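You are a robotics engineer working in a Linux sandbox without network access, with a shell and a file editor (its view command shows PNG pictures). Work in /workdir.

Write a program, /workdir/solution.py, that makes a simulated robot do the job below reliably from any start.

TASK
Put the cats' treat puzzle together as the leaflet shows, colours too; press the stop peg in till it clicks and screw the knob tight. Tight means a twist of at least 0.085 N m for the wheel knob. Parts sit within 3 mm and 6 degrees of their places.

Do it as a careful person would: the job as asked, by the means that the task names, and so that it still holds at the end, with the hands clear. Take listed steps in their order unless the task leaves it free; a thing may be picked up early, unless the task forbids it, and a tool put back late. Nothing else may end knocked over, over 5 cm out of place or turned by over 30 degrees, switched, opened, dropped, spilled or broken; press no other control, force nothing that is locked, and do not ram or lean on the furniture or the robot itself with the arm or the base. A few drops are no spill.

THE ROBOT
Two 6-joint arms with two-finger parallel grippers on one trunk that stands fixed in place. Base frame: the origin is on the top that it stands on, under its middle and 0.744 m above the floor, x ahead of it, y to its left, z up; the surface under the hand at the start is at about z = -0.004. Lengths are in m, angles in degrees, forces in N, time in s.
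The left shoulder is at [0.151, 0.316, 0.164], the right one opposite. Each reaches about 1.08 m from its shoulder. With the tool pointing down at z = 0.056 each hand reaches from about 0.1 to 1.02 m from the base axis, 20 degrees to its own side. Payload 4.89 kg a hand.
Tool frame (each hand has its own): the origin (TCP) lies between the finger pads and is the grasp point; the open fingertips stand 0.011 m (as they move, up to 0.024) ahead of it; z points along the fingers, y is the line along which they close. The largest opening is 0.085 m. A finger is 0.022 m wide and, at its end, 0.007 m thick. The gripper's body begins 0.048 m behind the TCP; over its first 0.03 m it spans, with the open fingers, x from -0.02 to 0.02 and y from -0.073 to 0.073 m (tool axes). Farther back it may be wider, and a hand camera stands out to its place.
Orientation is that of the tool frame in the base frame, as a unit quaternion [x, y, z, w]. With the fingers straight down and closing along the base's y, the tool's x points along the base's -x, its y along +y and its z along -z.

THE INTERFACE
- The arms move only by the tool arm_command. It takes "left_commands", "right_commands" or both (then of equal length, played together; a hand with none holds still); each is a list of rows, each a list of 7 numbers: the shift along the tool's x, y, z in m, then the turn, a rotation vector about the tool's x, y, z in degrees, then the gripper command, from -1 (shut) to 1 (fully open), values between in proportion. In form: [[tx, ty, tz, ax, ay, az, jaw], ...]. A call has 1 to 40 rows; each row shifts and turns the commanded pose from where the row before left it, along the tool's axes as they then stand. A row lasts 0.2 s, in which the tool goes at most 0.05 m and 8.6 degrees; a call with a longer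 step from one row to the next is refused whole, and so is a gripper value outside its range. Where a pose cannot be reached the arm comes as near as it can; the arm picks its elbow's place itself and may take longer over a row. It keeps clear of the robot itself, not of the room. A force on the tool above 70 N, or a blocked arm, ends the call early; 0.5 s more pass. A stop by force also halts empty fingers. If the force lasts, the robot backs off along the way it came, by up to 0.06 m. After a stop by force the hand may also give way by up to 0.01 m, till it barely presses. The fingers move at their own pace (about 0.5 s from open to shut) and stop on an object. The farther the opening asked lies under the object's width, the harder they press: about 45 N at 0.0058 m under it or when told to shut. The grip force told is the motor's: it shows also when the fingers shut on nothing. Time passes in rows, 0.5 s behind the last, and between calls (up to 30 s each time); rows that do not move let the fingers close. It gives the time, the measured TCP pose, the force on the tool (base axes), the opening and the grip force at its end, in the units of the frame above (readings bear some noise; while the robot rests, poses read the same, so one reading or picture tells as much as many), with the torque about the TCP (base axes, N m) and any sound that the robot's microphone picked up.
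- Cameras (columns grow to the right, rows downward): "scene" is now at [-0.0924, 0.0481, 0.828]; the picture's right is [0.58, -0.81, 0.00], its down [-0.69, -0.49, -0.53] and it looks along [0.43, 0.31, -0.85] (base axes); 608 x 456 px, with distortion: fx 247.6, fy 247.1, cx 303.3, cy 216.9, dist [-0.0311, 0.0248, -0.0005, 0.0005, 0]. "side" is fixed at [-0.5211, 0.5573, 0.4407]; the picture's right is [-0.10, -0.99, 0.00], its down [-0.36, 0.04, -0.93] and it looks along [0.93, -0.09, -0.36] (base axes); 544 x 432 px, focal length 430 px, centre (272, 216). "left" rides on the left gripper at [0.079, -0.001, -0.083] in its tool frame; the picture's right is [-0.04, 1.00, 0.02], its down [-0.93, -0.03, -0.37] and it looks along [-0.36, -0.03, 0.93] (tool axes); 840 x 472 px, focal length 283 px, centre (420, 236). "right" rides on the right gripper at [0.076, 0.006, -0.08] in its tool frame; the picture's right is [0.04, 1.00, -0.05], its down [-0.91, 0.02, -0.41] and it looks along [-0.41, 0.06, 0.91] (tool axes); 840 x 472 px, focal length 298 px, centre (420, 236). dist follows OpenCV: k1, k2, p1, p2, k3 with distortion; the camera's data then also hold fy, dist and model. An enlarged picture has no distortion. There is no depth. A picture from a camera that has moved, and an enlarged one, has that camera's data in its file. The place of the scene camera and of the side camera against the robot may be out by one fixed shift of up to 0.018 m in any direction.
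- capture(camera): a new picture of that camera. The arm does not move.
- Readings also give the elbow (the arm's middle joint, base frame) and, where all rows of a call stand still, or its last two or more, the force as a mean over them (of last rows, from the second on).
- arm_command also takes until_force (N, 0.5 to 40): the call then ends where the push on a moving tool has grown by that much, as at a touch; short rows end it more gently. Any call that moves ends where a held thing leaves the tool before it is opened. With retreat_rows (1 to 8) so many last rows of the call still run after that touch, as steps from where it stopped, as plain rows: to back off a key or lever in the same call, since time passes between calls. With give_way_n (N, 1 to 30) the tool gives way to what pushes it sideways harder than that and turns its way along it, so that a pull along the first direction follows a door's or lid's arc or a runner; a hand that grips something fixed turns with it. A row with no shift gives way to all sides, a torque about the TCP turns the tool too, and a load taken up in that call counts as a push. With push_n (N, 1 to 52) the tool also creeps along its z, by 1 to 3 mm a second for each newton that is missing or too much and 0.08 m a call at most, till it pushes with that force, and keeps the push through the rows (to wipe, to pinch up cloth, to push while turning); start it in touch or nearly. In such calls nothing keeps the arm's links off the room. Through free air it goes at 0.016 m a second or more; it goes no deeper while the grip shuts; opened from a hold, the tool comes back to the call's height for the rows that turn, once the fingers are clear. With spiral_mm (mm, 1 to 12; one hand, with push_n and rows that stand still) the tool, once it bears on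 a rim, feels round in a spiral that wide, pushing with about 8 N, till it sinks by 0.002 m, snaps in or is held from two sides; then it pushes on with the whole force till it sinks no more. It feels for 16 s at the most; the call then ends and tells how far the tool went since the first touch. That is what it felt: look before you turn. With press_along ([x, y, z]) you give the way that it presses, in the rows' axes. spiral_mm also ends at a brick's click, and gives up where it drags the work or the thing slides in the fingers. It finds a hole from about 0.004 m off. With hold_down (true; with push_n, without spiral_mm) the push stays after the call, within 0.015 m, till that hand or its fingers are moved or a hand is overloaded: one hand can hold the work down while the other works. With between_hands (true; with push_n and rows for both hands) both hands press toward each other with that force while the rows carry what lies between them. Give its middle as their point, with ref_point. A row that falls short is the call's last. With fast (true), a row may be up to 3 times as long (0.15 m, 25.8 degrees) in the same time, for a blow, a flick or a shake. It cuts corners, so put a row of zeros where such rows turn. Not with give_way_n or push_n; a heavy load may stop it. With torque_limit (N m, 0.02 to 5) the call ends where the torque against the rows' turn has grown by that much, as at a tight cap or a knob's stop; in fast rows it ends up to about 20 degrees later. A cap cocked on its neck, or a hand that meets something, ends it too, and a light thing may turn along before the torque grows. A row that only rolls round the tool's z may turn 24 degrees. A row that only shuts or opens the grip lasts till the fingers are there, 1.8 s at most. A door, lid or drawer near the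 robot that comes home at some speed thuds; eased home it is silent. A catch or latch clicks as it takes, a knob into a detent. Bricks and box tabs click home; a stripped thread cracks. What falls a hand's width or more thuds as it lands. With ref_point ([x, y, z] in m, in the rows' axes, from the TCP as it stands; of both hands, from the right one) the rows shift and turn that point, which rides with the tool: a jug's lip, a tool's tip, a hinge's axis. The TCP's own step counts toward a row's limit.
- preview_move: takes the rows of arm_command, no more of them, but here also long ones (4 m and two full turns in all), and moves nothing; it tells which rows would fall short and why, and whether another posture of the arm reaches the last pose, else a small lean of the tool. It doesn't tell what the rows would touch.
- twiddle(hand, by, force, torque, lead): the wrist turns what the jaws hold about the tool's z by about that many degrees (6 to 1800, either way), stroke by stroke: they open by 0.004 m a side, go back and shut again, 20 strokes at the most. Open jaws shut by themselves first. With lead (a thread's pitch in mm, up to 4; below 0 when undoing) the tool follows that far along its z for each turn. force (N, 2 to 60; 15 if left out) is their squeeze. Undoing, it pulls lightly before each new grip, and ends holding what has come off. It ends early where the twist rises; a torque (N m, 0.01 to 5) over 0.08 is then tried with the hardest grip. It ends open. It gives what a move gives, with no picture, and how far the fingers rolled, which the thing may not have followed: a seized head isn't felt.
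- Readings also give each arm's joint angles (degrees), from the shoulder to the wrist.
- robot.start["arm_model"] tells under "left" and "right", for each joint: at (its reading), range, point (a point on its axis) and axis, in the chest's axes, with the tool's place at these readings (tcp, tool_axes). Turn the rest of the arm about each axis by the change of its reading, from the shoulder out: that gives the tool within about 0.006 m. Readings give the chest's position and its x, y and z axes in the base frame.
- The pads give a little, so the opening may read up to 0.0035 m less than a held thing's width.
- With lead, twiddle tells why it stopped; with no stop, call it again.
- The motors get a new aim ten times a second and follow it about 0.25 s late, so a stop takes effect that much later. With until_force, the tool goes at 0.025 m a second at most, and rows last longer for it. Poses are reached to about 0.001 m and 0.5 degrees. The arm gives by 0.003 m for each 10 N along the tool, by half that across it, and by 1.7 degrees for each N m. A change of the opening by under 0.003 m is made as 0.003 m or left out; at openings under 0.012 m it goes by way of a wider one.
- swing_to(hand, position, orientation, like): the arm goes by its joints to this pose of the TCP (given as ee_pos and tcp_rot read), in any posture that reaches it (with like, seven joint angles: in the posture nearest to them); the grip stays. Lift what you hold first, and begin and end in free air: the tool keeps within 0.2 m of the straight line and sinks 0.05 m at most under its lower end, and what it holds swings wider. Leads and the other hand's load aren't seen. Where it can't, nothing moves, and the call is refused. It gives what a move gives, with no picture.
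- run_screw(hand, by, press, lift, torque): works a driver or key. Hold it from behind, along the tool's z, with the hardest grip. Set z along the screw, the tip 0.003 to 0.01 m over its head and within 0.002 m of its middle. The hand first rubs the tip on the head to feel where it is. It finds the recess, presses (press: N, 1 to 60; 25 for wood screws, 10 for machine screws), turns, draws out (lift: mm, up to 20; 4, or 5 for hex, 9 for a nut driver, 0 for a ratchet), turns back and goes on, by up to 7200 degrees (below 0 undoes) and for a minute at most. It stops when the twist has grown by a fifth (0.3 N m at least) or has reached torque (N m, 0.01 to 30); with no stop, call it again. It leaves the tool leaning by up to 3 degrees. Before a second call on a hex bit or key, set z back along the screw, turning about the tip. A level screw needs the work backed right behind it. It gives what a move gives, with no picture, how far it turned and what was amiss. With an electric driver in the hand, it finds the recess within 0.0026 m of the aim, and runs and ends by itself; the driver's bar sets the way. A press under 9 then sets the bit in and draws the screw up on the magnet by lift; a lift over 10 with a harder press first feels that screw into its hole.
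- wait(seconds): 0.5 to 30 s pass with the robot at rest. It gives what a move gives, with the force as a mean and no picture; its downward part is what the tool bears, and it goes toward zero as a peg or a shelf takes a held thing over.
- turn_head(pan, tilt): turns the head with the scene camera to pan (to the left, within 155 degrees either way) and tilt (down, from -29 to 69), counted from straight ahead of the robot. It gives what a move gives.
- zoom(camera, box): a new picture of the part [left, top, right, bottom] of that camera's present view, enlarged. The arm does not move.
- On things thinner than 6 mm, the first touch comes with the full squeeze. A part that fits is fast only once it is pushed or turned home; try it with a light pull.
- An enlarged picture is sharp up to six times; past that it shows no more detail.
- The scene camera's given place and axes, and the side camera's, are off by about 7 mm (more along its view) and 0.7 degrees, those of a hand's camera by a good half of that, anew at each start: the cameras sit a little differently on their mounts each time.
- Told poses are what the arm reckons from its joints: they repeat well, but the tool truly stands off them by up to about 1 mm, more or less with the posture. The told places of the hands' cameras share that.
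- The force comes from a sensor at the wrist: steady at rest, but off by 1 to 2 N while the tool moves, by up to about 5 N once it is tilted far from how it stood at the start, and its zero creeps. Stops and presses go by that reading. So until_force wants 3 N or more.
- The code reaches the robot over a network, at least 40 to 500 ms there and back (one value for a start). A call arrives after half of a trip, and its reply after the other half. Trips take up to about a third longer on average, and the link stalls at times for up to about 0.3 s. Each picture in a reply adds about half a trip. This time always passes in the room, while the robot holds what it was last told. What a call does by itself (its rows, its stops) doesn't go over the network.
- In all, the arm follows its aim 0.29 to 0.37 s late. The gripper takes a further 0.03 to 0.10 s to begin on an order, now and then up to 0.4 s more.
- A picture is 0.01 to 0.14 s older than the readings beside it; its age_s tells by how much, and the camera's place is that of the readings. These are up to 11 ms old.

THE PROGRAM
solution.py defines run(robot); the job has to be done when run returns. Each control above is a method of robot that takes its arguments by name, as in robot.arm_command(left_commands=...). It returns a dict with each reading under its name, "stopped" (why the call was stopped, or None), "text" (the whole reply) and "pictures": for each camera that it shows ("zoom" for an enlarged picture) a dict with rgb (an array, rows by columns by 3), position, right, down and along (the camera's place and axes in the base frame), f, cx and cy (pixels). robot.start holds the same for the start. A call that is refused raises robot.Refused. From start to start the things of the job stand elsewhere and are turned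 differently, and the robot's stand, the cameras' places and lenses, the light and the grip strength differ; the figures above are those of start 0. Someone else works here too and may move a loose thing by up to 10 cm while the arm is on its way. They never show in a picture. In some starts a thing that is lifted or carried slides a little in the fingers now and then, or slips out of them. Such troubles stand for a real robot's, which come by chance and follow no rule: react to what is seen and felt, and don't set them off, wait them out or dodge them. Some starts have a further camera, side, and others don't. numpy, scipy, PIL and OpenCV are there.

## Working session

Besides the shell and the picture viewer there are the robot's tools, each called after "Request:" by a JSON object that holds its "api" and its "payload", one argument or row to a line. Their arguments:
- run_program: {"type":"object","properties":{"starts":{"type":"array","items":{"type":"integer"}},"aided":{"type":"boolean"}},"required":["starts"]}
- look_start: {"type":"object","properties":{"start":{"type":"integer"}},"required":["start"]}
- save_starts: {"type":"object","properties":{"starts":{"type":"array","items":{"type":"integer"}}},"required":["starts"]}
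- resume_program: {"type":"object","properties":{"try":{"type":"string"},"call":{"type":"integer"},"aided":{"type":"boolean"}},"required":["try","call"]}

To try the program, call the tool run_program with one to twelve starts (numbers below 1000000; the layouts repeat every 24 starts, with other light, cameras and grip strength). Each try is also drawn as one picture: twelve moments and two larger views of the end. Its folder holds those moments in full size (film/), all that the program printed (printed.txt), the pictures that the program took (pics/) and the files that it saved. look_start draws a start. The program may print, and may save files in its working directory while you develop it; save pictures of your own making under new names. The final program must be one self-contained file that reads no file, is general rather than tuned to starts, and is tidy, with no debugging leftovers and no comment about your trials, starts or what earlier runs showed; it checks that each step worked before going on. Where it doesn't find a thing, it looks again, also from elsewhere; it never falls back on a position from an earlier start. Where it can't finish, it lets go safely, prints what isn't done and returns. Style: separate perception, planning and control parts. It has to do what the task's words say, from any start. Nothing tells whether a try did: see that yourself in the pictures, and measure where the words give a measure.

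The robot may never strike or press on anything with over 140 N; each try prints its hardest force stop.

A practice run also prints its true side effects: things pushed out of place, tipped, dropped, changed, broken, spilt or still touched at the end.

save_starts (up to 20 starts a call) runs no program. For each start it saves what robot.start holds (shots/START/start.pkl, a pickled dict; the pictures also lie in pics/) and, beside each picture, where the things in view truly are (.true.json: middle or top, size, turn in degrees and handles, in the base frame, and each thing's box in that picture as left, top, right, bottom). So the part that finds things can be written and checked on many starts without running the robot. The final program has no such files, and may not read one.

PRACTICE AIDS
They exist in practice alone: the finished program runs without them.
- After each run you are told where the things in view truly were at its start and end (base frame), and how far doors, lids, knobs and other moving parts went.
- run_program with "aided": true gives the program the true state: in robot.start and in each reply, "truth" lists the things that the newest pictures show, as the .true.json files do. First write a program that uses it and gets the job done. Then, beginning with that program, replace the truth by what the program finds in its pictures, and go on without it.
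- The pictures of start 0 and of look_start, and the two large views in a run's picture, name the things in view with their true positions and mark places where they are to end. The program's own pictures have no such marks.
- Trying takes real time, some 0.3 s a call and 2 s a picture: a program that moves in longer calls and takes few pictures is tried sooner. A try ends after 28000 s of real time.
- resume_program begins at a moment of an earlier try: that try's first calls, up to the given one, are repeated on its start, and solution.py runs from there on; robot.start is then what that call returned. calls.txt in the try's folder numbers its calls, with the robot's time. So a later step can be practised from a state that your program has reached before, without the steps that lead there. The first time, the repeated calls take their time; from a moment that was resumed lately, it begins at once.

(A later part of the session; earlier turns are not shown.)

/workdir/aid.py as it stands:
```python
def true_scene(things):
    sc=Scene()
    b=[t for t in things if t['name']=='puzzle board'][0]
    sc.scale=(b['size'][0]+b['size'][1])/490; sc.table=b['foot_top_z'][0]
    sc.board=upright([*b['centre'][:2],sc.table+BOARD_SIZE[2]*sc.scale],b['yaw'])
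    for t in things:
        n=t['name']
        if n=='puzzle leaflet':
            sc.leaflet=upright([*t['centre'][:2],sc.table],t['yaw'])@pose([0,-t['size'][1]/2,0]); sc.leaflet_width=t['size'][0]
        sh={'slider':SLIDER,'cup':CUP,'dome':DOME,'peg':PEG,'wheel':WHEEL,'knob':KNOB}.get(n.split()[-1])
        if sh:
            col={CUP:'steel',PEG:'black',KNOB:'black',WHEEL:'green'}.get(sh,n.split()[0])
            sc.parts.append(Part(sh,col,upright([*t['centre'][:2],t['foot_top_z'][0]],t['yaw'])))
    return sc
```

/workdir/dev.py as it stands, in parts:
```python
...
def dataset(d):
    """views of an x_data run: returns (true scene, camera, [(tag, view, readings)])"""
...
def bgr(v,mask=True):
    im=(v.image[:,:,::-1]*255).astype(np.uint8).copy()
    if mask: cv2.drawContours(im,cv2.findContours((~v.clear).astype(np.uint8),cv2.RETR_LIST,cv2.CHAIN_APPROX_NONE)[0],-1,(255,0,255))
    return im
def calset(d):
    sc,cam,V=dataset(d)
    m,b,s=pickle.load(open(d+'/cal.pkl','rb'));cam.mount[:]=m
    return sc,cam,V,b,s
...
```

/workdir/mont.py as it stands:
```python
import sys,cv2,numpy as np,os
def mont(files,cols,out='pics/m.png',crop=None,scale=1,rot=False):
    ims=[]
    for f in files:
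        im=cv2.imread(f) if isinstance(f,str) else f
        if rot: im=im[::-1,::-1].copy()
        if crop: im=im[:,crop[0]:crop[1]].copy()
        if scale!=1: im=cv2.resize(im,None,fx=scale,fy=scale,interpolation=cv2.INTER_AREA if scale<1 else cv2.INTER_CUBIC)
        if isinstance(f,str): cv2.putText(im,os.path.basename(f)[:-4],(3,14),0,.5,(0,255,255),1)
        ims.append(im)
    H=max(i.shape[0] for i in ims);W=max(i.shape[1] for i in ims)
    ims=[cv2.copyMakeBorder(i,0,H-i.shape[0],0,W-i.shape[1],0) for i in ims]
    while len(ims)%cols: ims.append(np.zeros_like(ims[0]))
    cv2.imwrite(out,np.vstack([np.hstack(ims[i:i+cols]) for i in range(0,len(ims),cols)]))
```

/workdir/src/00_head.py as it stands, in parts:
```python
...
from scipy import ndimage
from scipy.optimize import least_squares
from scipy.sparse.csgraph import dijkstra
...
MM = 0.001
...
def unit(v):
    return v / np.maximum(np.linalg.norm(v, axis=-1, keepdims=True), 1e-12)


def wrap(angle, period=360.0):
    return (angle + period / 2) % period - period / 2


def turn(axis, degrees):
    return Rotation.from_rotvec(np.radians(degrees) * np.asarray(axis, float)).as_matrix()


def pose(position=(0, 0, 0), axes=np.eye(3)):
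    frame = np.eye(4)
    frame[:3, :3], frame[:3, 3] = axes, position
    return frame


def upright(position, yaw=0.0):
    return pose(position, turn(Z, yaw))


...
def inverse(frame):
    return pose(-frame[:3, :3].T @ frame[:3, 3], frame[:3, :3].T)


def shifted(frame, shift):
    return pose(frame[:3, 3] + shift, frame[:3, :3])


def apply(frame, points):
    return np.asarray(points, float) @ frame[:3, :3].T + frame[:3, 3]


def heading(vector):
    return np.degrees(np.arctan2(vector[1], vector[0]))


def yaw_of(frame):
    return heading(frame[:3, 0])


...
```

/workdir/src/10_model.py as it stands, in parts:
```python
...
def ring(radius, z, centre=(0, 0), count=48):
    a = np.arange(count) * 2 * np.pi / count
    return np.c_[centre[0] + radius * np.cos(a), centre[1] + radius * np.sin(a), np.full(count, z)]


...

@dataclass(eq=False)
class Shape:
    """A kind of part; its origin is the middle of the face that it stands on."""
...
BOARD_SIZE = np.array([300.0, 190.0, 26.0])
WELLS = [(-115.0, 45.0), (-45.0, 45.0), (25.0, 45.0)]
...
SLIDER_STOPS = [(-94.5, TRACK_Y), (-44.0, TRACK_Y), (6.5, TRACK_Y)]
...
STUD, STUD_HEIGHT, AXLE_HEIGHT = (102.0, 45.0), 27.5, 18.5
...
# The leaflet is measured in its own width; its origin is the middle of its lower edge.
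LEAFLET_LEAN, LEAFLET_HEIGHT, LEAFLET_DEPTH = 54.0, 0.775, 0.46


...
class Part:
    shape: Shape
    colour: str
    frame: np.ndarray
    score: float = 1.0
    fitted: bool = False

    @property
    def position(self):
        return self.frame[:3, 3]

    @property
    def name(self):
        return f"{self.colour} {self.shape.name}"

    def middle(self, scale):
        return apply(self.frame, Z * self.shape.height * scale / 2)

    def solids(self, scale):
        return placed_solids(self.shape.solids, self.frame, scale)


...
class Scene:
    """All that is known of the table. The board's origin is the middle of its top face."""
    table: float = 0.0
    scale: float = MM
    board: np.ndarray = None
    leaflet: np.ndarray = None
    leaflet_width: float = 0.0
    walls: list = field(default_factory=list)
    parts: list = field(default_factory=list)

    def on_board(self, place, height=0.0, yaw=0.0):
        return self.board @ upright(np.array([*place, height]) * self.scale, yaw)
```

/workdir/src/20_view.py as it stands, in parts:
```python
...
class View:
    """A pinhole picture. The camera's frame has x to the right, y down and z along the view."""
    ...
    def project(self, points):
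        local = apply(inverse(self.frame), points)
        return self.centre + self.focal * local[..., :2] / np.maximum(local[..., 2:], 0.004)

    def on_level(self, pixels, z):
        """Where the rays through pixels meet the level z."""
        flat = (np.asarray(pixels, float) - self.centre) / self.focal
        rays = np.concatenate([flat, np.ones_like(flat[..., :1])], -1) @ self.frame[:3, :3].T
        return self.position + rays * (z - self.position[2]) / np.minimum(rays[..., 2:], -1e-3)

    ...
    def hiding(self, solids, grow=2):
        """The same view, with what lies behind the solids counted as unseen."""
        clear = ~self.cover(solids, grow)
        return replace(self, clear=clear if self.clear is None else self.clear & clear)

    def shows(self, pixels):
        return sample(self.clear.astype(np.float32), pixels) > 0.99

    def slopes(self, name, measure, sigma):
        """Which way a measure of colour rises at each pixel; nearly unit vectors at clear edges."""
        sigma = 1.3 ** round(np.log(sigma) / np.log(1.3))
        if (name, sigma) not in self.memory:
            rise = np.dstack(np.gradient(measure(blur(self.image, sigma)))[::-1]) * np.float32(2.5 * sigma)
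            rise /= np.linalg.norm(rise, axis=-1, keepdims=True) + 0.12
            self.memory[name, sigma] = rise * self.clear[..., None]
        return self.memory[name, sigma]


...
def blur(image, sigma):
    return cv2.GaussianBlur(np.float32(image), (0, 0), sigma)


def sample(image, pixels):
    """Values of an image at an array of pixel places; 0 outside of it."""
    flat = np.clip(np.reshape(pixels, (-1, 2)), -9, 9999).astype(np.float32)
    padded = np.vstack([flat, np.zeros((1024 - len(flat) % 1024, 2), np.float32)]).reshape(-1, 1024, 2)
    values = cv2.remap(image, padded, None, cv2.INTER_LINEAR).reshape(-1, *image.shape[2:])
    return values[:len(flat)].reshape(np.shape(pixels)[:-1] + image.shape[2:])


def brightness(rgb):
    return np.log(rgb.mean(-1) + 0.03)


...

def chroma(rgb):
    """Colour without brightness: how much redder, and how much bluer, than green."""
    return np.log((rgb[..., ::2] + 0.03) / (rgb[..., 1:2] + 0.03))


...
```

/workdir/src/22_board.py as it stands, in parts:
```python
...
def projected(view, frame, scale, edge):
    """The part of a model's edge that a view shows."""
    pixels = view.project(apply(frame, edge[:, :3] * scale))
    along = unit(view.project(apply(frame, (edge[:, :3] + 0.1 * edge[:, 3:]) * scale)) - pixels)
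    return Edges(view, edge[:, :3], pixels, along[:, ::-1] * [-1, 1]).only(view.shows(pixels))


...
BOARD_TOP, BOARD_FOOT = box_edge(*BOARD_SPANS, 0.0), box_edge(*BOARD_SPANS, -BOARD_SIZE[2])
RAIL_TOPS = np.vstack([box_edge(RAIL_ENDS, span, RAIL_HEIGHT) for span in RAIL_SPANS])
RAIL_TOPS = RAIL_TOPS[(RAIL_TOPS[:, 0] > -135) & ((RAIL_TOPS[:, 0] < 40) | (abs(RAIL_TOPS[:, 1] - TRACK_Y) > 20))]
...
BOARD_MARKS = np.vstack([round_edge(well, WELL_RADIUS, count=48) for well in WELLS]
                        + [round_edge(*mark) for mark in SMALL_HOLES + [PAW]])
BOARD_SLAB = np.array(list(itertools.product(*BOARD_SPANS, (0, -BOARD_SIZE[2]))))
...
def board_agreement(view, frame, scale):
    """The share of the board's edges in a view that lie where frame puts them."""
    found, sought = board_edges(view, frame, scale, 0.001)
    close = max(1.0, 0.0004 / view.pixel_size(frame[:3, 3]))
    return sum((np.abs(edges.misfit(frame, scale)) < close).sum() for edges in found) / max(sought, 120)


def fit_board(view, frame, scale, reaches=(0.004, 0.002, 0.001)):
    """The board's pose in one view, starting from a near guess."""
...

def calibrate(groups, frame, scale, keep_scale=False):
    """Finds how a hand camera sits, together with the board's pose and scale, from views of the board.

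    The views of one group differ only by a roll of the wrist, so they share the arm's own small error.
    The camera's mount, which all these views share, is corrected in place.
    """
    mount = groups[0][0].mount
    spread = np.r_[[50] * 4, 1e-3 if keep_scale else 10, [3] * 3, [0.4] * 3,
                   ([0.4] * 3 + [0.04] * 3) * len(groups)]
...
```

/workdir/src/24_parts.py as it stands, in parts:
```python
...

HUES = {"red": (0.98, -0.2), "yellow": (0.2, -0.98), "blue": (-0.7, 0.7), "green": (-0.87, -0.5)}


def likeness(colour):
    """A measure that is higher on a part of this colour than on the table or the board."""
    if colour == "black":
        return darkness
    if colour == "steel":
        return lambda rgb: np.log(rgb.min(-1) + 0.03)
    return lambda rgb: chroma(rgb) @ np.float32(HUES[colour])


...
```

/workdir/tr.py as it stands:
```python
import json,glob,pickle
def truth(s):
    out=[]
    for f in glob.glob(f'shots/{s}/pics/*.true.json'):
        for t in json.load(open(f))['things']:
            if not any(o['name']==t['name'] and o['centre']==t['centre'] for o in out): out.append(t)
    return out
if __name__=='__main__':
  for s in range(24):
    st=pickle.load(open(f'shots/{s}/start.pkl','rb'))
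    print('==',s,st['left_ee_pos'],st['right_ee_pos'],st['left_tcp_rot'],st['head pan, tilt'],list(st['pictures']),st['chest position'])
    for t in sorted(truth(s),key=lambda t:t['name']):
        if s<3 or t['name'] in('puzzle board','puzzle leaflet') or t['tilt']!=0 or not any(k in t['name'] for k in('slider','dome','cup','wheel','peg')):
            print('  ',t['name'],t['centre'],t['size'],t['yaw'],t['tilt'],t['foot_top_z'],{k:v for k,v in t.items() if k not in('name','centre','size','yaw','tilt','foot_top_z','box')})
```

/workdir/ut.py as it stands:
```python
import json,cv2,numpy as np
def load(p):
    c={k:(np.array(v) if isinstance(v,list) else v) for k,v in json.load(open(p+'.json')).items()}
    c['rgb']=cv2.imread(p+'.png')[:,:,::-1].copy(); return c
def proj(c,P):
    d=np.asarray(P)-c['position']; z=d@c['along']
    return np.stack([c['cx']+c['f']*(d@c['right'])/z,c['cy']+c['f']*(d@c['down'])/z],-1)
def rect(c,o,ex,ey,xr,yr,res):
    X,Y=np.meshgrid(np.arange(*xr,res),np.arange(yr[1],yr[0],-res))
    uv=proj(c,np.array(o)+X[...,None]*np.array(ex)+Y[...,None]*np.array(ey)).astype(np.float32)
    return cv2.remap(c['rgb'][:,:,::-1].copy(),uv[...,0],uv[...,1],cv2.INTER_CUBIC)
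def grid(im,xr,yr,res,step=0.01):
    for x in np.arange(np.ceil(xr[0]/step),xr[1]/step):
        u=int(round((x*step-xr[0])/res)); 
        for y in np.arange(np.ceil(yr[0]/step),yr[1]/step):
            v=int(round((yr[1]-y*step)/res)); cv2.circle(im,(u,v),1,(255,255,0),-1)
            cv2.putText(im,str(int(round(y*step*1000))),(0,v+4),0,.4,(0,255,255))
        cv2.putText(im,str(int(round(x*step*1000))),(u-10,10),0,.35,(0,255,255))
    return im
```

```bash
cd /workdir && rm pics/m.png && python3 - <<E
from dev import *
ims=[]
for d in sorted(glob.glob('runs/009_*')):
  sc,cam,V,b,s=calset(d)
  for t,v,rd in V:
    if t=='leaflet':
        xs=np.arange(-.55,.55,.0022);ys=np.arange(.82,-.05,-.0022)
        P=apply(sc.leaflet@pose(axes=turn(X,LEAFLET_LEAN)),(xs[None,:,None]*X+ys[:,None,None]*Y)*sc.leaflet_width)
        im=(np.clip(sample(v.image,v.project(P)),0,1)*255).astype(np.uint8)[:,:,::-1].copy()
        for x in range(-5,6):
            for y in range(0,9): cv2.circle(im,(int((x/10+.55)/.0022),int((.82-y/10)/.0022)),2,(255,0,255),-1)
        ims.append(im)
mont(ims,3)
for s in range(24):
    sc=true_scene(truth(s));r=inverse(sc.board)@sc.leaflet;q=inverse(sc.leaflet)
    print(s,r[:2,3].round(2),round(yaw_of(r)),round(heading(apply(q,[0.06,.42,0]))+90),end=' | ')
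E
```

```text
0 [0.1 0.2] -17 26 | 1 [-0.01  0.21] 6 19 | 2 [-0.09  0.22] 6 26 | 3 [0.02 0.2 ] -12 22 | 4 [-0.11  0.19] 8 14 | 5 [-0.08  0.17] -5 21 | 6 [0.   0.18] -6 13 | 7 [0.08 0.23] -15 3 | 8 [0.05 0.17] -1 18 | 9 [0.04 0.15] -16 19 | 10 [-0.    0.26] 0 -39 | 11 [-0.06  0.16] 4 29 | 12 [0.08 0.27] -2 -5 | 13 [-0.07  0.17] -15 35 | 14 [-0.09  0.16] -4 32 | 15 [-0.01  0.22] 9 13 | 16 [0.08 0.19] 7 -7 | 17 [-0.03  0.17] 9 10 | 18 [0.06 0.18] -11 17 | 19 [0.09 0.22] 9 -39 | 20 [-0.1   0.25] 15 3 | 21 [0.06 0.2 ] 17 -49 | 22 [-0.14  0.12] -3 36 | 23 [-0.02  0.19] 26 3 | 
```

View /workdir/pics/m.png

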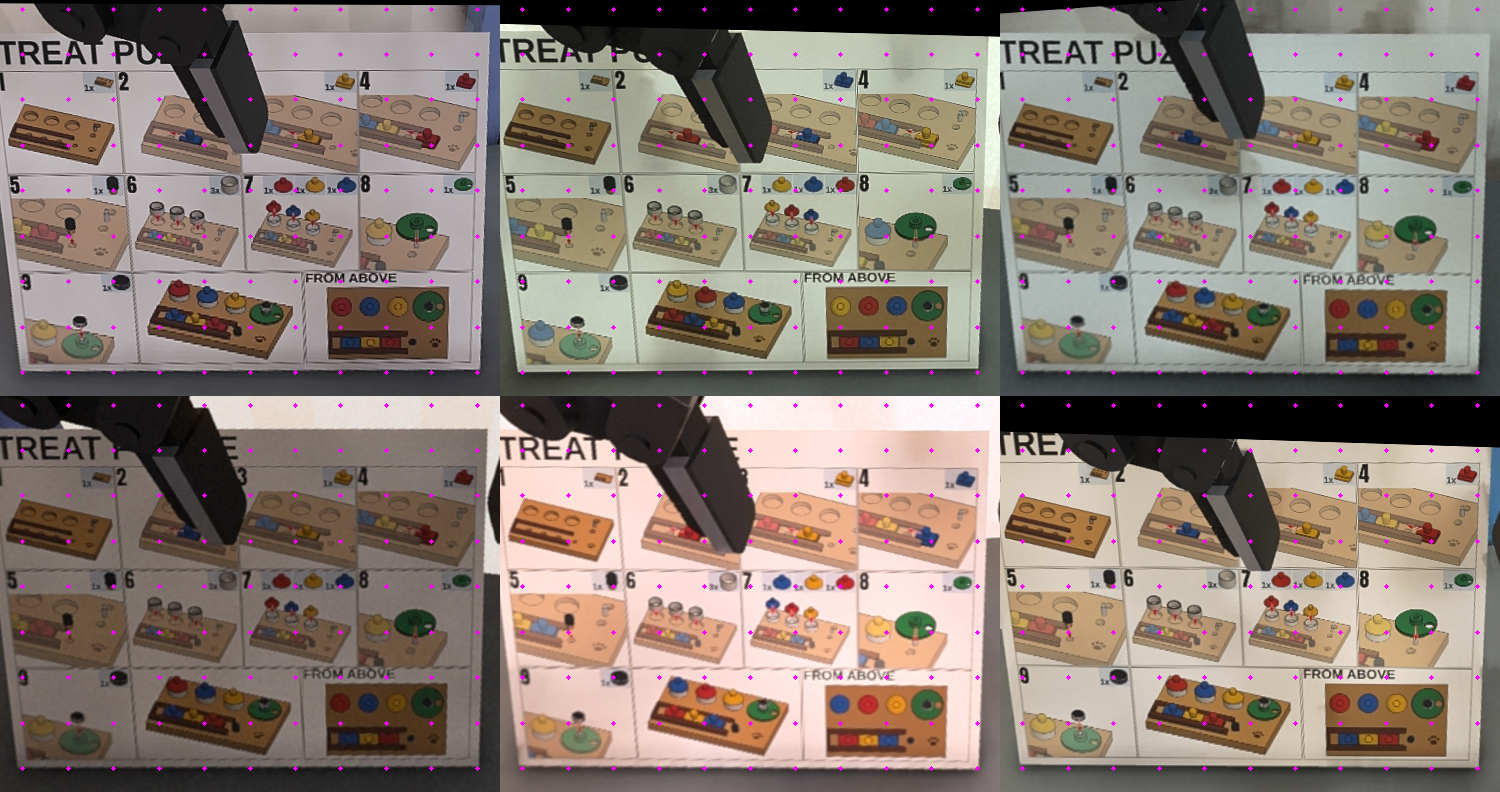

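```bash
cd /workdir && rm pics/m.png && python3 - <<E
from dev import *
ims=[];D=[]
for d in sorted(glob.glob('runs/009_*')):
  sc,cam,V,b,s=calset(d);D.append((sc,[v for t,v,_ in V if t in('leaflet','over','cal')]))
xs=np.arange(-.55,.55,.0022);ys=np.arange(.82,-.05,-.0022)
for lean in(60,62,65):
  acc=0;n=1e-6
  for sc,vs in D:
    for v in vs:
        P=v.project(apply(sc.leaflet@pose(axes=turn(X,lean)),(xs[None,:,None]*X+ys[:,None,None]*Y)*sc.leaflet_width))
        m=v.shows(P)[...,None];acc=acc+sample(v.image,P)*m;n=n+m
  im=(np.clip(acc/n,0,1)*255).astype(np.uint8)[:,:,::-1].copy()
  for x in range(-5,6):
      for y in range(0,9): cv2.circle(im,(int((x/10+.55)/.0022),int((.82-y/10)/.0022)),2,(255,0,255),-1)
  ims.append(im)
ims+=[cv2.resize(bgr(vs[1]),(500,281),interpolation=cv2.INTER_AREA) for sc,vs in D]
mont(ims[:3],3,out='pics/a.png');mont(ims[3:],3,out='pics/b.png');cv2.imwrite('pics/m.png',np.vstack([cv2.imread('pics/a.png')[:,:1500],cv2.imread('pics/b.png')]))
print([ (round(t['size'][1]/t['size'][0],3),round(t['size'][2]/t['size'][0],3)) for s in range(8) for t in truth(s) if 'leaf' in t['name']])
E
```

```text
[(0.458, 0.632), (0.459, 0.632), (0.458, 0.633), (0.458, 0.631), (0.46, 0.632), (0.459, 0.632), (0.458, 0.632), (0.458, 0.632)]
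```

View /workdir/pics/m.png

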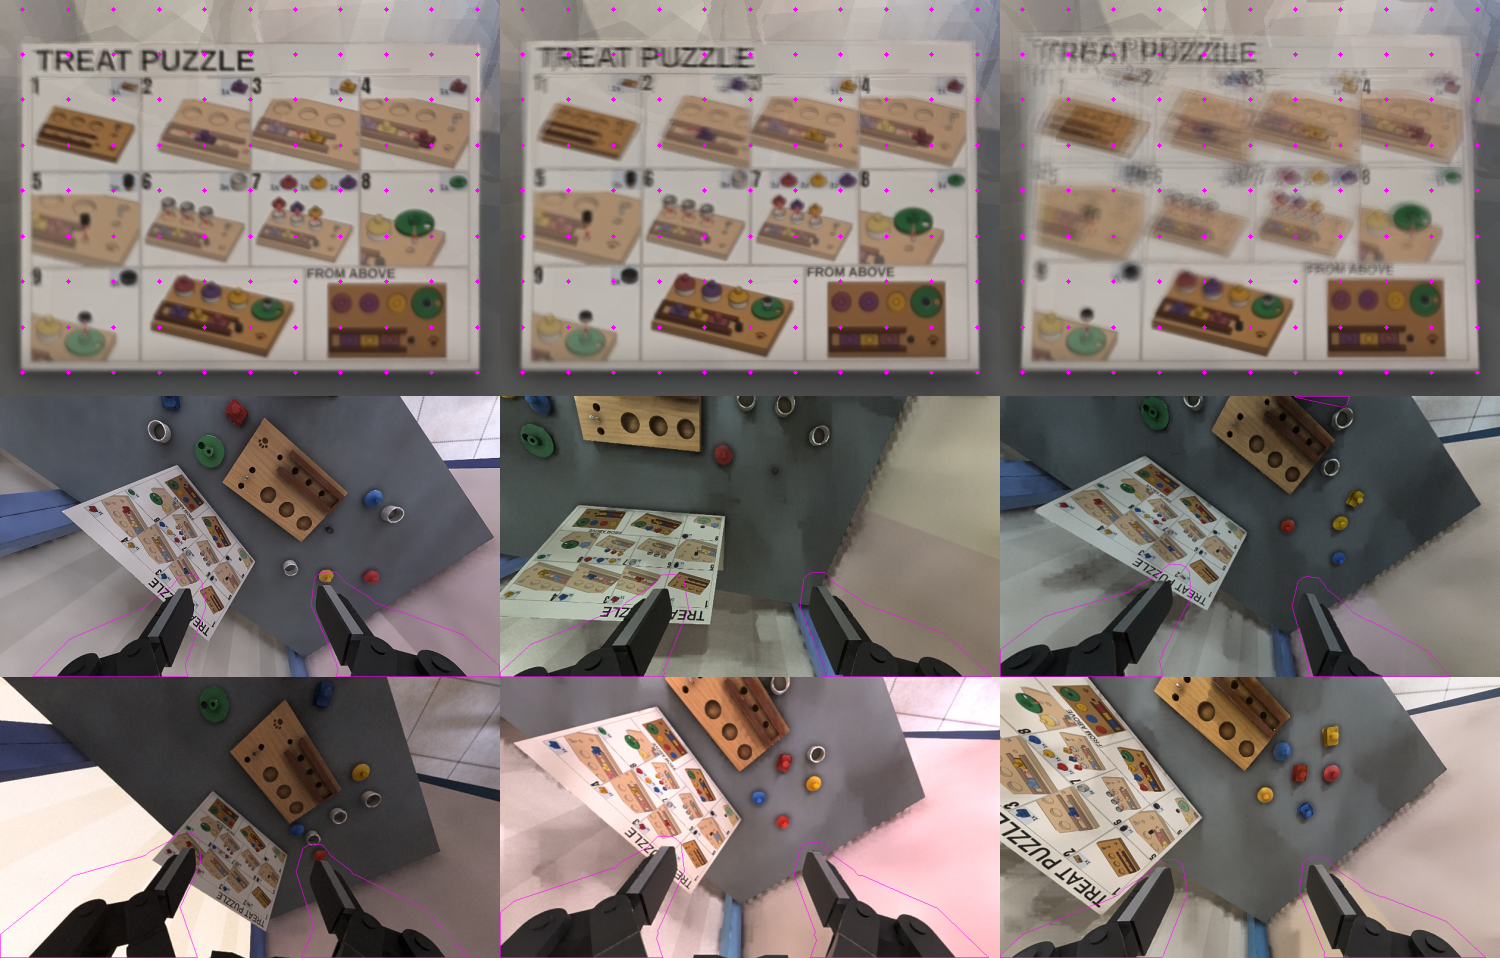

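```bash
cd /workdir && python3 - <<'E'
from dev import *
acc=0;n=1e-6
xs=(np.arange(32*8)+.5)/256-.5;ys=(np.arange(23*8)[::-1]+.5)/256
for d in sorted(glob.glob('runs/009_*')):
    sc,cam,V,b,s=calset(d)
    for t,v,_ in V:
      if t in('leaflet','over','cal'):
        P=v.project(apply(sc.leaflet@pose(axes=turn(X,60)),(xs[None,:,None]*X+ys[:,None,None]*Y)*sc.leaflet_width))
        m=v.shows(P);acc=acc+np.log(sample(v.image,P).min(-1)+.03)*m;n=n+m
a=(acc/n).reshape(23,8,32,8).mean((1,3));a=np.percentile(a,92)-a
rows=[''.join(' .:*#'[int(np.clip(round(x/.25),0,4))] for x in r) for r in a]
txt='LEAFLET_PRINT = [  # how dark its print is, from afar\n'+''.join('    "%s",\n'%r for r in rows)+']\n'
print(txt)
s=open('src/10_model.py').read()
s=s.replace('54.0, 0.775, 0.46\n','60.0, 0.73, 0.46\nPLAN_MIDDLE, PLAN_LENGTH = (0.3025, 0.116, 0.0), 0.261  # the finished puzzle, drawn from above\n'+txt)
s=s.replace('''    walls: list = field(default_factory=list)
''','''    edges: list = field(default_factory=list)   # of the table, as (point, inward normal)
''').replace('''    def on_board(''','''    @property
    def walls(self):
        """The table is open on the side that the leaflet faces; its other edges count as walls."""
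        return [(point, normal) for point, normal in self.edges if normal @ self.leaflet[:3, 1] < 0.7]

    def from_edge(self, points):
        """How far inside of the table's edges points lie."""
        return np.min([(points - point) @ normal for point, normal in self.edges] + [points[..., 0] * 0 + 1], axis=0)

    def on_board(''')
open('src/10_model.py','w').write(s)

s=open('src/20_view.py').read()
s=s.replace('''    def slopes(''','''    def as_plan(self, plane, half, pace):
        """The picture redrawn as a plan of a plane, to half (m) from its origin, at pace (m) a pixel."""
        count = int(half / pace)
        ticks = np.arange(-count, count + 1) * pace
        pixels = self.project(apply(plane, ticks[None, :, None] * X - ticks[:, None, None] * Y))
        from_afar = plane @ pose(Z * 1000, np.diag([1, -1, -1]))
        return View(from_afar, np.eye(4), 1000 / pace, np.array([count, count]), (len(ticks),) * 2,
                    sample(blur(self.image, 0.6), np.clip(pixels, 0, np.subtract(self.size, 1))), self.shows(pixels))

    def slopes(''')
s=s.replace('''def chroma(''','''def whiteness(rgb):
    return np.log(rgb.min(-1) + 0.03)


def chroma(''')
s=s.replace('''def sample(''','''def blur_within(image, mask, sigma):
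    return blur(image * mask, sigma) / np.maximum(blur(mask, sigma), 1e-3)


def peaks_of(scores, spacing, count, least=0.0):
    """Indices of the highest local maxima of an array."""
    places = np.argwhere((scores == ndimage.maximum_filter(scores, spacing)) & (scores > least))
    return places[np.argsort(-scores[tuple(places.T)])[:count]]


def sample(''')
open('src/20_view.py','w').write(s)
s=open('src/24_parts.py').read()
s=s.replace('return lambda rgb: np.log(rgb.min(-1) + 0.03)','return whiteness')
open('src/24_parts.py','w').write(s)

s=open('src/22_board.py').read()
s=s.replace('''def calibrate(''','''def find_board(views, table, scales):
    """The board's pose and scale from views of the table, which lies at about the given level; or None."""
    level = pose([*views[0].position[:2], table + BOARD_SIZE[2] * np.mean(scales)])
    plans = [view.as_plan(level, 0.6, 0.005) for view in views]
    seen = np.maximum(sum(plan.clear for plan in plans), 1).astype(np.float32)[..., None]
    layers = [(edge, sum(plan.slopes(inside.__name__, inside, 1.0) for plan in plans) / seen)
              for edge, inside in ((BOARD_TOP, warmth), (np.vstack([BOARD_MARKS[::2], RAIL_TOPS[::2]]), darkness))]
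    guesses = []
    for scale, yaw in itertools.product(scales, range(0, 360, 4)):
        scores = 0
        for edge, slopes in layers:
            edges = projected(replace(plans[0], clear=seen[..., 0]), level @ upright(0 * Z, yaw), scale, edge)
            columns, rows = np.round(edges.pixels - plans[0].centre + 42).astype(int).T
            stencil = np.zeros((85, 85, 2), np.float32)
            np.add.at(stencil, (rows, columns), -edges.normals)
            scores += sum(cv2.filter2D(slopes[..., k], -1, stencil[..., k], borderType=0) for k in (0, 1))
        place = plans[0].on_level(cv2.minMaxLoc(scores)[3], level[2, 3])
        guesses.append((scores.max(), upright(place, yaw), scale))
    found = []
    for _, frame, scale in sorted(guesses, key=lambda guess: -guess[0])[:6]:
        view = max(views, key=lambda view: len(projected(view, frame, scale, BOARD_TOP)))
        frame = fit_board(view, frame, scale, (0.010, 0.005, 0.002))
        stretch = (view.position[2] - level[2, 3]) / (view.position[2] - frame[2, 3])
        found.append((board_agreement(view, frame, scale),
                      shifted(frame, (frame[:3, 3] - view.position) * (stretch - 1)), scale * stretch))
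    agreement, frame, scale = max(found, key=lambda result: result[0])
    return (frame, scale) if agreement > 0.4 else None


def calibrate(''')
open('src/22_board.py','w').write(s)
E
cat > src/23_leaflet.py <<'E'
# ======================================================================================
# Perception: the leaflet and the table
# ======================================================================================

LEAFLET_PAPER = np.float32([[4 - " .:*#".index(mark) for mark in row] for row in LEAFLET_PRINT])


def leaflet_face(frame):
    return frame @ pose(axes=turn(X, LEAFLET_LEAN))


def leaflet_solid(scene):
    top = turn(X, LEAFLET_LEAN)[:, 1] * LEAFLET_HEIGHT
    corners = [corner + side * X / 2 for corner in (0 * Y, Y * LEAFLET_DEPTH, top) for side in (-1, 1)]
    return apply(scene.leaflet, np.array(corners) * scene.leaflet_width)


def correlation(a, b):
    a, b = a - a.mean(), b - b.mean()
    return (a * b).sum() / np.sqrt((a * a).sum() * (b * b).sum() + 1e-9)


def leaflet_guesses(views, middle):
    """Rows of x, y, yaw and width for likely places of the leaflet about a point on the table."""
    pace, widths, yaws = 0.014, (27, 29, 31, 33, 35), np.arange(0.0, 360.0, 5.0)
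    ticks = np.arange(-60, 61) * pace
    strips = (ticks[10:-10, None, None, None] * Y + ticks[:, None] * X
              + (np.arange(-1, 25)[:, None, None] + 0.5) * pace * turn(X, LEAFLET_LEAN)[:, 1])
    prints = [np.tanh((blur_within(whiteness(view.image), view.clear, 2.5)
                       - blur_within(whiteness(view.image), view.clear, 12)) / 0.2) * view.clear for view in views]
    stencils = []
    for width in widths:
        paper = np.pad(cv2.resize(LEAFLET_PAPER[::-1], (width, round(width * 0.72))), ((1, 0), (1, 1)))
        stencils.append((paper - blur(paper, 2.0)) / paper.size)
    scores = np.zeros((len(yaws), len(widths), len(strips), len(ticks)), np.float32)
    for k, yaw in enumerate(yaws):
        frame = upright(middle, yaw)
        facing = (apply(inverse(frame), views[0].position) - strips[:, 0, 0]) @ turn(X, LEAFLET_LEAN)[:, 2] > 0.15
        points = apply(frame, strips[facing])
        seen = np.clip(sum(sample(image, view.project(points)) for view, image in zip(views, prints)), -1, 1)
        for n, stencil in enumerate(stencils):
            match = cv2.filter2D(seen.reshape(-1, len(ticks)), -1, stencil, anchor=(stencil.shape[1] // 2, 0))
            scores[k, n, facing] = match[::seen.shape[1]]
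    return [np.r_[apply(upright(middle, yaws[k]), (ticks[x], ticks[10 + y], 0))[:2], yaws[k], widths[n] * pace]
            for k, n, y, x in peaks_of(scores, 5, 5)]


def find_leaflet(views, middle):
    """The leaflet's pose and width from views that look down about a point on the table, or None."""
    rows, columns = np.indices(LEAFLET_PAPER.shape).reshape(2, -1)
    spots = np.c_[columns - 15.5, len(LEAFLET_PAPER) - 0.5 - rows, 0 * rows] / 32
    images = [blur_within(whiteness(view.image), view.clear, 2.0) for view in views]

    def unlike(values):
        points = apply(leaflet_face(upright([*values[:2], middle[2]], values[2])), spots * values[3])
        total = count = 0
        for view, image in zip(views, images):
            pixels = view.project(points)
            shown = view.shows(pixels)
            if shown.sum() > 50:
                total += shown.sum() * correlation(sample(image, pixels)[shown], LEAFLET_PAPER.ravel()[shown])
                count += shown.sum()
        return -total / max(count, len(spots) / 2)
    simplex = np.vstack([np.zeros(4), np.diag([0.008, 0.008, 3.0, 0.015])])
    best = min((minimize(unlike, guess, method="Nelder-Mead", options={"initial_simplex": guess + simplex, "maxfev": 120})
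                for guess in leaflet_guesses(views, middle)), key=lambda result: result.fun)
    find_leaflet.score = -best.fun  # DEV
    return (upright([*best.x[:2], middle[2]], best.x[2]), best.x[3]) if best.fun < -0.55 else None


def leaflet_plan(scene):
    """The pose and scale of the board as it is drawn from above on the leaflet."""
    width = scene.leaflet_width
    return leaflet_face(scene.leaflet) @ pose(np.multiply(PLAN_MIDDLE, width)), PLAN_LENGTH * width / BOARD_SIZE[0]


def read_colours(view, scene):
    """The colours of the sliders and those of the domes, in the order of their places; or None."""
    frame, scale = leaflet_plan(scene)
    plan = view.as_plan(frame, 240 * scale, 2 * scale)
    edges = projected(plan, frame, scale, BOARD_TOP)
    shifts = np.array(list(itertools.product(range(-20, 21), repeat=2)))
    fits = -(sample(plan.slopes("print", lambda rgb: -whiteness(rgb), 2.0), edges.pixels + shifts[:, None])
             * edges.normals).sum((1, 2)) / len(BOARD_TOP)

    def colour_at(place):
        pixels = plan.project(apply(frame, np.vstack([ring(r, 0, place) for r in (4, 8, 11)]) * scale))
        pixels = pixels + shifts[fits.argmax()]
        return hue_of(sample(plan.image, pixels)) if plan.shows(pixels).all() else None
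    sliders, domes = [colour_at(stop) for stop in SLIDER_STOPS], [colour_at(well) for well in WELLS]
    legible = (fits.max() > 0.4 and set(sliders) == set(domes) == {"red", "yellow", "blue"}
               and colour_at((STUD[0] - 27, STUD[1])) == "green")
    return (sliders, domes) if legible else None


def find_table_edges(views, scene):
    """The sides of the dark table top that the views show, as (point, inward normal)."""
    level, pace = pose([*scene.board[:2, 3], scene.table]), 0.005
    solids = [leaflet_solid(scene), apply(scene.board, BOARD_SLAB * scene.scale)]
    plans = [view.hiding(solids, 8).as_plan(level, 0.9, pace) for view in views]
    slopes = sum(plan.slopes("brightness", brightness, 1.7) for plan in plans)
    slopes = slopes / np.maximum(sum(plan.clear for plan in plans), 1)[..., None]
    rows, columns = np.nonzero(np.linalg.norm(slopes, axis=-1) > 0.55)
    places = (np.c_[columns, rows] - plans[0].centre) * [1, -1]
    lengths, distances = np.zeros(360), np.zeros(360)
    for angle in range(360):
        outward = turn(Z, angle)[:2, 0]
        rising = (unit(slopes[rows, columns]) * [1, -1]) @ outward > 0.93
        votes = np.convolve(np.histogram(places[rising] @ outward, np.arange(20, 181))[0], np.ones(5) / 5, "same")
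        lengths[angle], distances[angle] = votes.max() * pace, (20.5 + votes.argmax()) * pace
    first = lengths.reshape(4, 90).sum(0).argmax()
    return [(level[:3, 3] + turn(Z, angle)[:, 0] * distances[angle], -turn(Z, angle)[:, 0])
            for angle in range(first, 360, 90) if lengths[angle] > 0.12]


E
python3 - <<'E'
s=open('/workdir/src/00_head.py').read()
s=s.replace('import least_squares','import least_squares, minimize')
open('/workdir/src/00_head.py','w').write(s)
s=open('/workdir/src/24_parts.py').read()
s=s.replace('''HUES = {"red": (0.98, -0.2), "yellow": (0.2, -0.98), "blue": (-0.7, 0.7), "green": (-0.87, -0.5)}


''','')
open('/workdir/src/24_parts.py','w').write(s)
s=open('/workdir/src/20_view.py').read()
s=s.replace('''* 1.08
''','''* 1.08
HUES = {"red": (0.98, -0.2), "yellow": (0.2, -0.98), "blue": (-0.7, 0.7), "green": (-0.87, -0.5)}
''').replace('''@dataclass
class Edges''','''def hue_of(colours):
    """The name of the hue that most of some colours have, or None if they are grey."""
    tint = np.median(chroma(colours), axis=0)
    return max(HUES, key=lambda name: tint @ HUES[name]) if np.linalg.norm(tint) > 0.3 else None


@dataclass
class Edges''')
open('/workdir/src/20_view.py','w').write(s)
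E
cat > t_coarse.py <<'E'
from dev import *
import time
ims=[]
for d in sorted(glob.glob('runs/009_*'))+['runs/011_start1']:
    sc,cam,V=dataset(d);over=[v for t,v,_ in V if t=='over'];t0=time.time()
    b,s=find_board(over,-.004,np.array([.94,1,1.06])*MM);t1=time.time()
    print(d,'board',((b-sc.board)[:3,3]/MM).round(1),'%.1f %.3f'%(wrap(yaw_of(b)-yaw_of(sc.board)),s/sc.scale),'%.1fs'%(t1-t0),end=' ')
    groups=[[v for t,v,_ in V if t=='roll'],over]+[[v] for t,v,_ in V if t=='cal']
    b,s,ag=calibrate(groups,b,s);print('cal',((b-sc.board)[:3,3]/MM).round(1),'%.2f'%min(ag),end=' ')
    S=Scene(table=b[2,3]-26*s,scale=s,board=b);t1=time.time()
    S.leaflet,S.leaflet_width=find_leaflet(over,S.on_board((0,0),-26)[:3,3])
    print('leaf',((S.leaflet-sc.leaflet)[:3,3]/MM).round(1),'%.1f %.3f %.2f'%(wrap(yaw_of(S.leaflet)-yaw_of(sc.leaflet)),S.leaflet_width/sc.leaflet_width,find_leaflet.score),'%.1fs'%(time.time()-t1),end=' ')
    print([read_colours(v,S) for t,v,_ in V if t=='panel'],[bool(read_colours(v,S)) for v in over]);t1=time.time()
    S.edges=find_table_edges(over,S)
    pl=[v.as_plan(pose([.3,.25,S.table]),.8,.004) for v in over]
    im=sum(p.image*p.clear[...,None] for p in pl)/np.maximum(sum(p.clear for p in pl),1)[...,None];im=(im[:,:,::-1]*255).astype(np.uint8).copy()
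    for e in S.edges:
        p,n=e;a,c=pl[0].project([p+np.cross(n,Z),p-np.cross(n,Z)]).astype(int).tolist();cv2.line(im,a,c,(0,0,255) if n@S.leaflet[:3,1]<.7 else (0,255,0))
    ims.append(im)
mont(ims,4)
E
rm pics/m.png; python3 t_coarse.py
```

```text
LEAFLET_PRINT = [  # how dark its print is, from afar
    " ::::...::.:.: :                ",
    " ..::::.:.:::..:                ",
    ".     .::     .::     :..     *.",
    "      ...     ... ..  ...     . ",
    "  *:.      :::.. :::::..::::::. ",
    " *####*:  ::::::::::::::**:::::.",
    " ######: .**#*:::***#*:::***#::.",
    "  .:*##   .::**: ..::::. .::*:: ",
    "      .      ..:     .:.    ... ",
    "..    .#:     ... #.#.*::    .#.",
    " .......         ..             ",
    ".::::::: .::..   .:**     .:.   ",
    ".**:#:::.:::::.. ::::...*:###   ",
    ".**:::::.:***::..***::..:::*:.  ",
    " .:::::.  ..::.   .:::..:::::.  ",
    "   .....            ....::...   ",
    "..    .#  .#:.       ..:::....  ",
    "          *#####:.   :########  ",
    "    .    *#####*###  :########  ",
    ".::.:    #########:  :#######*  ",
    ".:::::.   :*######   *#######*  ",
    ".:::::.      ..*#:   *#######*  ",
    ".:::::..........................",
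]

runs/009_start0 board [-4.3 -2.2 -1.2] 0.3 1.007 3.0s cal [-0.1 -0.8 -0.4] 0.85 leaf [-0.9 -0.9 -0.5] 0.3 0.999 0.94 4.2s [(['blue', 'yellow', 'red'], ['red', 'blue', 'yellow'])] [True, True, True]
runs/009_start10 board [-3.8  2.9  3.4] -0.1 1.003 3.0s cal [ 0.3  0.1 -0. ] 0.83 leaf [-0.2 -2.2 -0. ] 0.4 0.995 0.94 4.3s [(['red', 'blue', 'yellow'], ['yellow', 'red', 'blue'])] [False, True, False]
runs/009_start12 board [-10.4   0.1  -2.6] -0.4 1.022 3.1s cal [-0.6  0.8 -0.3] 0.80 leaf [-0.8  0.6 -0.3] -0.3 0.998 0.95 4.3s [(['blue', 'yellow', 'red'], ['red', 'blue', 'yellow'])] [True, True, False]
runs/009_start2 board [1.5 8.7 0.7] -0.0 1.013 3.0s cal [ 0.4  0.8 -0.2] 0.84 leaf [ 0.7  1.  -0.3] 0.2 1.002 0.95 4.2s [(['blue', 'yellow', 'red'], ['red', 'blue', 'yellow'])] [True, True, True]
runs/009_start5 board [4.4 2.8 2.6] 0.1 0.994 3.0s cal [ 0.2  0.3 -0.1] 0.76 leaf [-0.  -0.  -0.1] -0.3 0.998 0.95 4.3s [(['red', 'yellow', 'blue'], ['blue', 'red', 'yellow'])] [True, True, True]
runs/009_start7 board [-0.5 -0.1 -1. ] 0.4 1.007 2.9s cal [ 0.7 -0.9 -0.4] 0.79 leaf [ 1.1 -0.6 -0.4] -0.3 1.004 0.94 4.0s [(['blue', 'yellow', 'red'], ['red', 'blue', 'yellow'])] [True, True, False]
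runs/011_start1 board [-0.2 -0.3 -0.3] 0.5 1.016 2.9s cal [ 0.1 -0.4 -0. ] 0.84 leaf [-0.2 -0.  -0.1] 0.6 1.002 0.95 4.2s [] [True, True, False]
```

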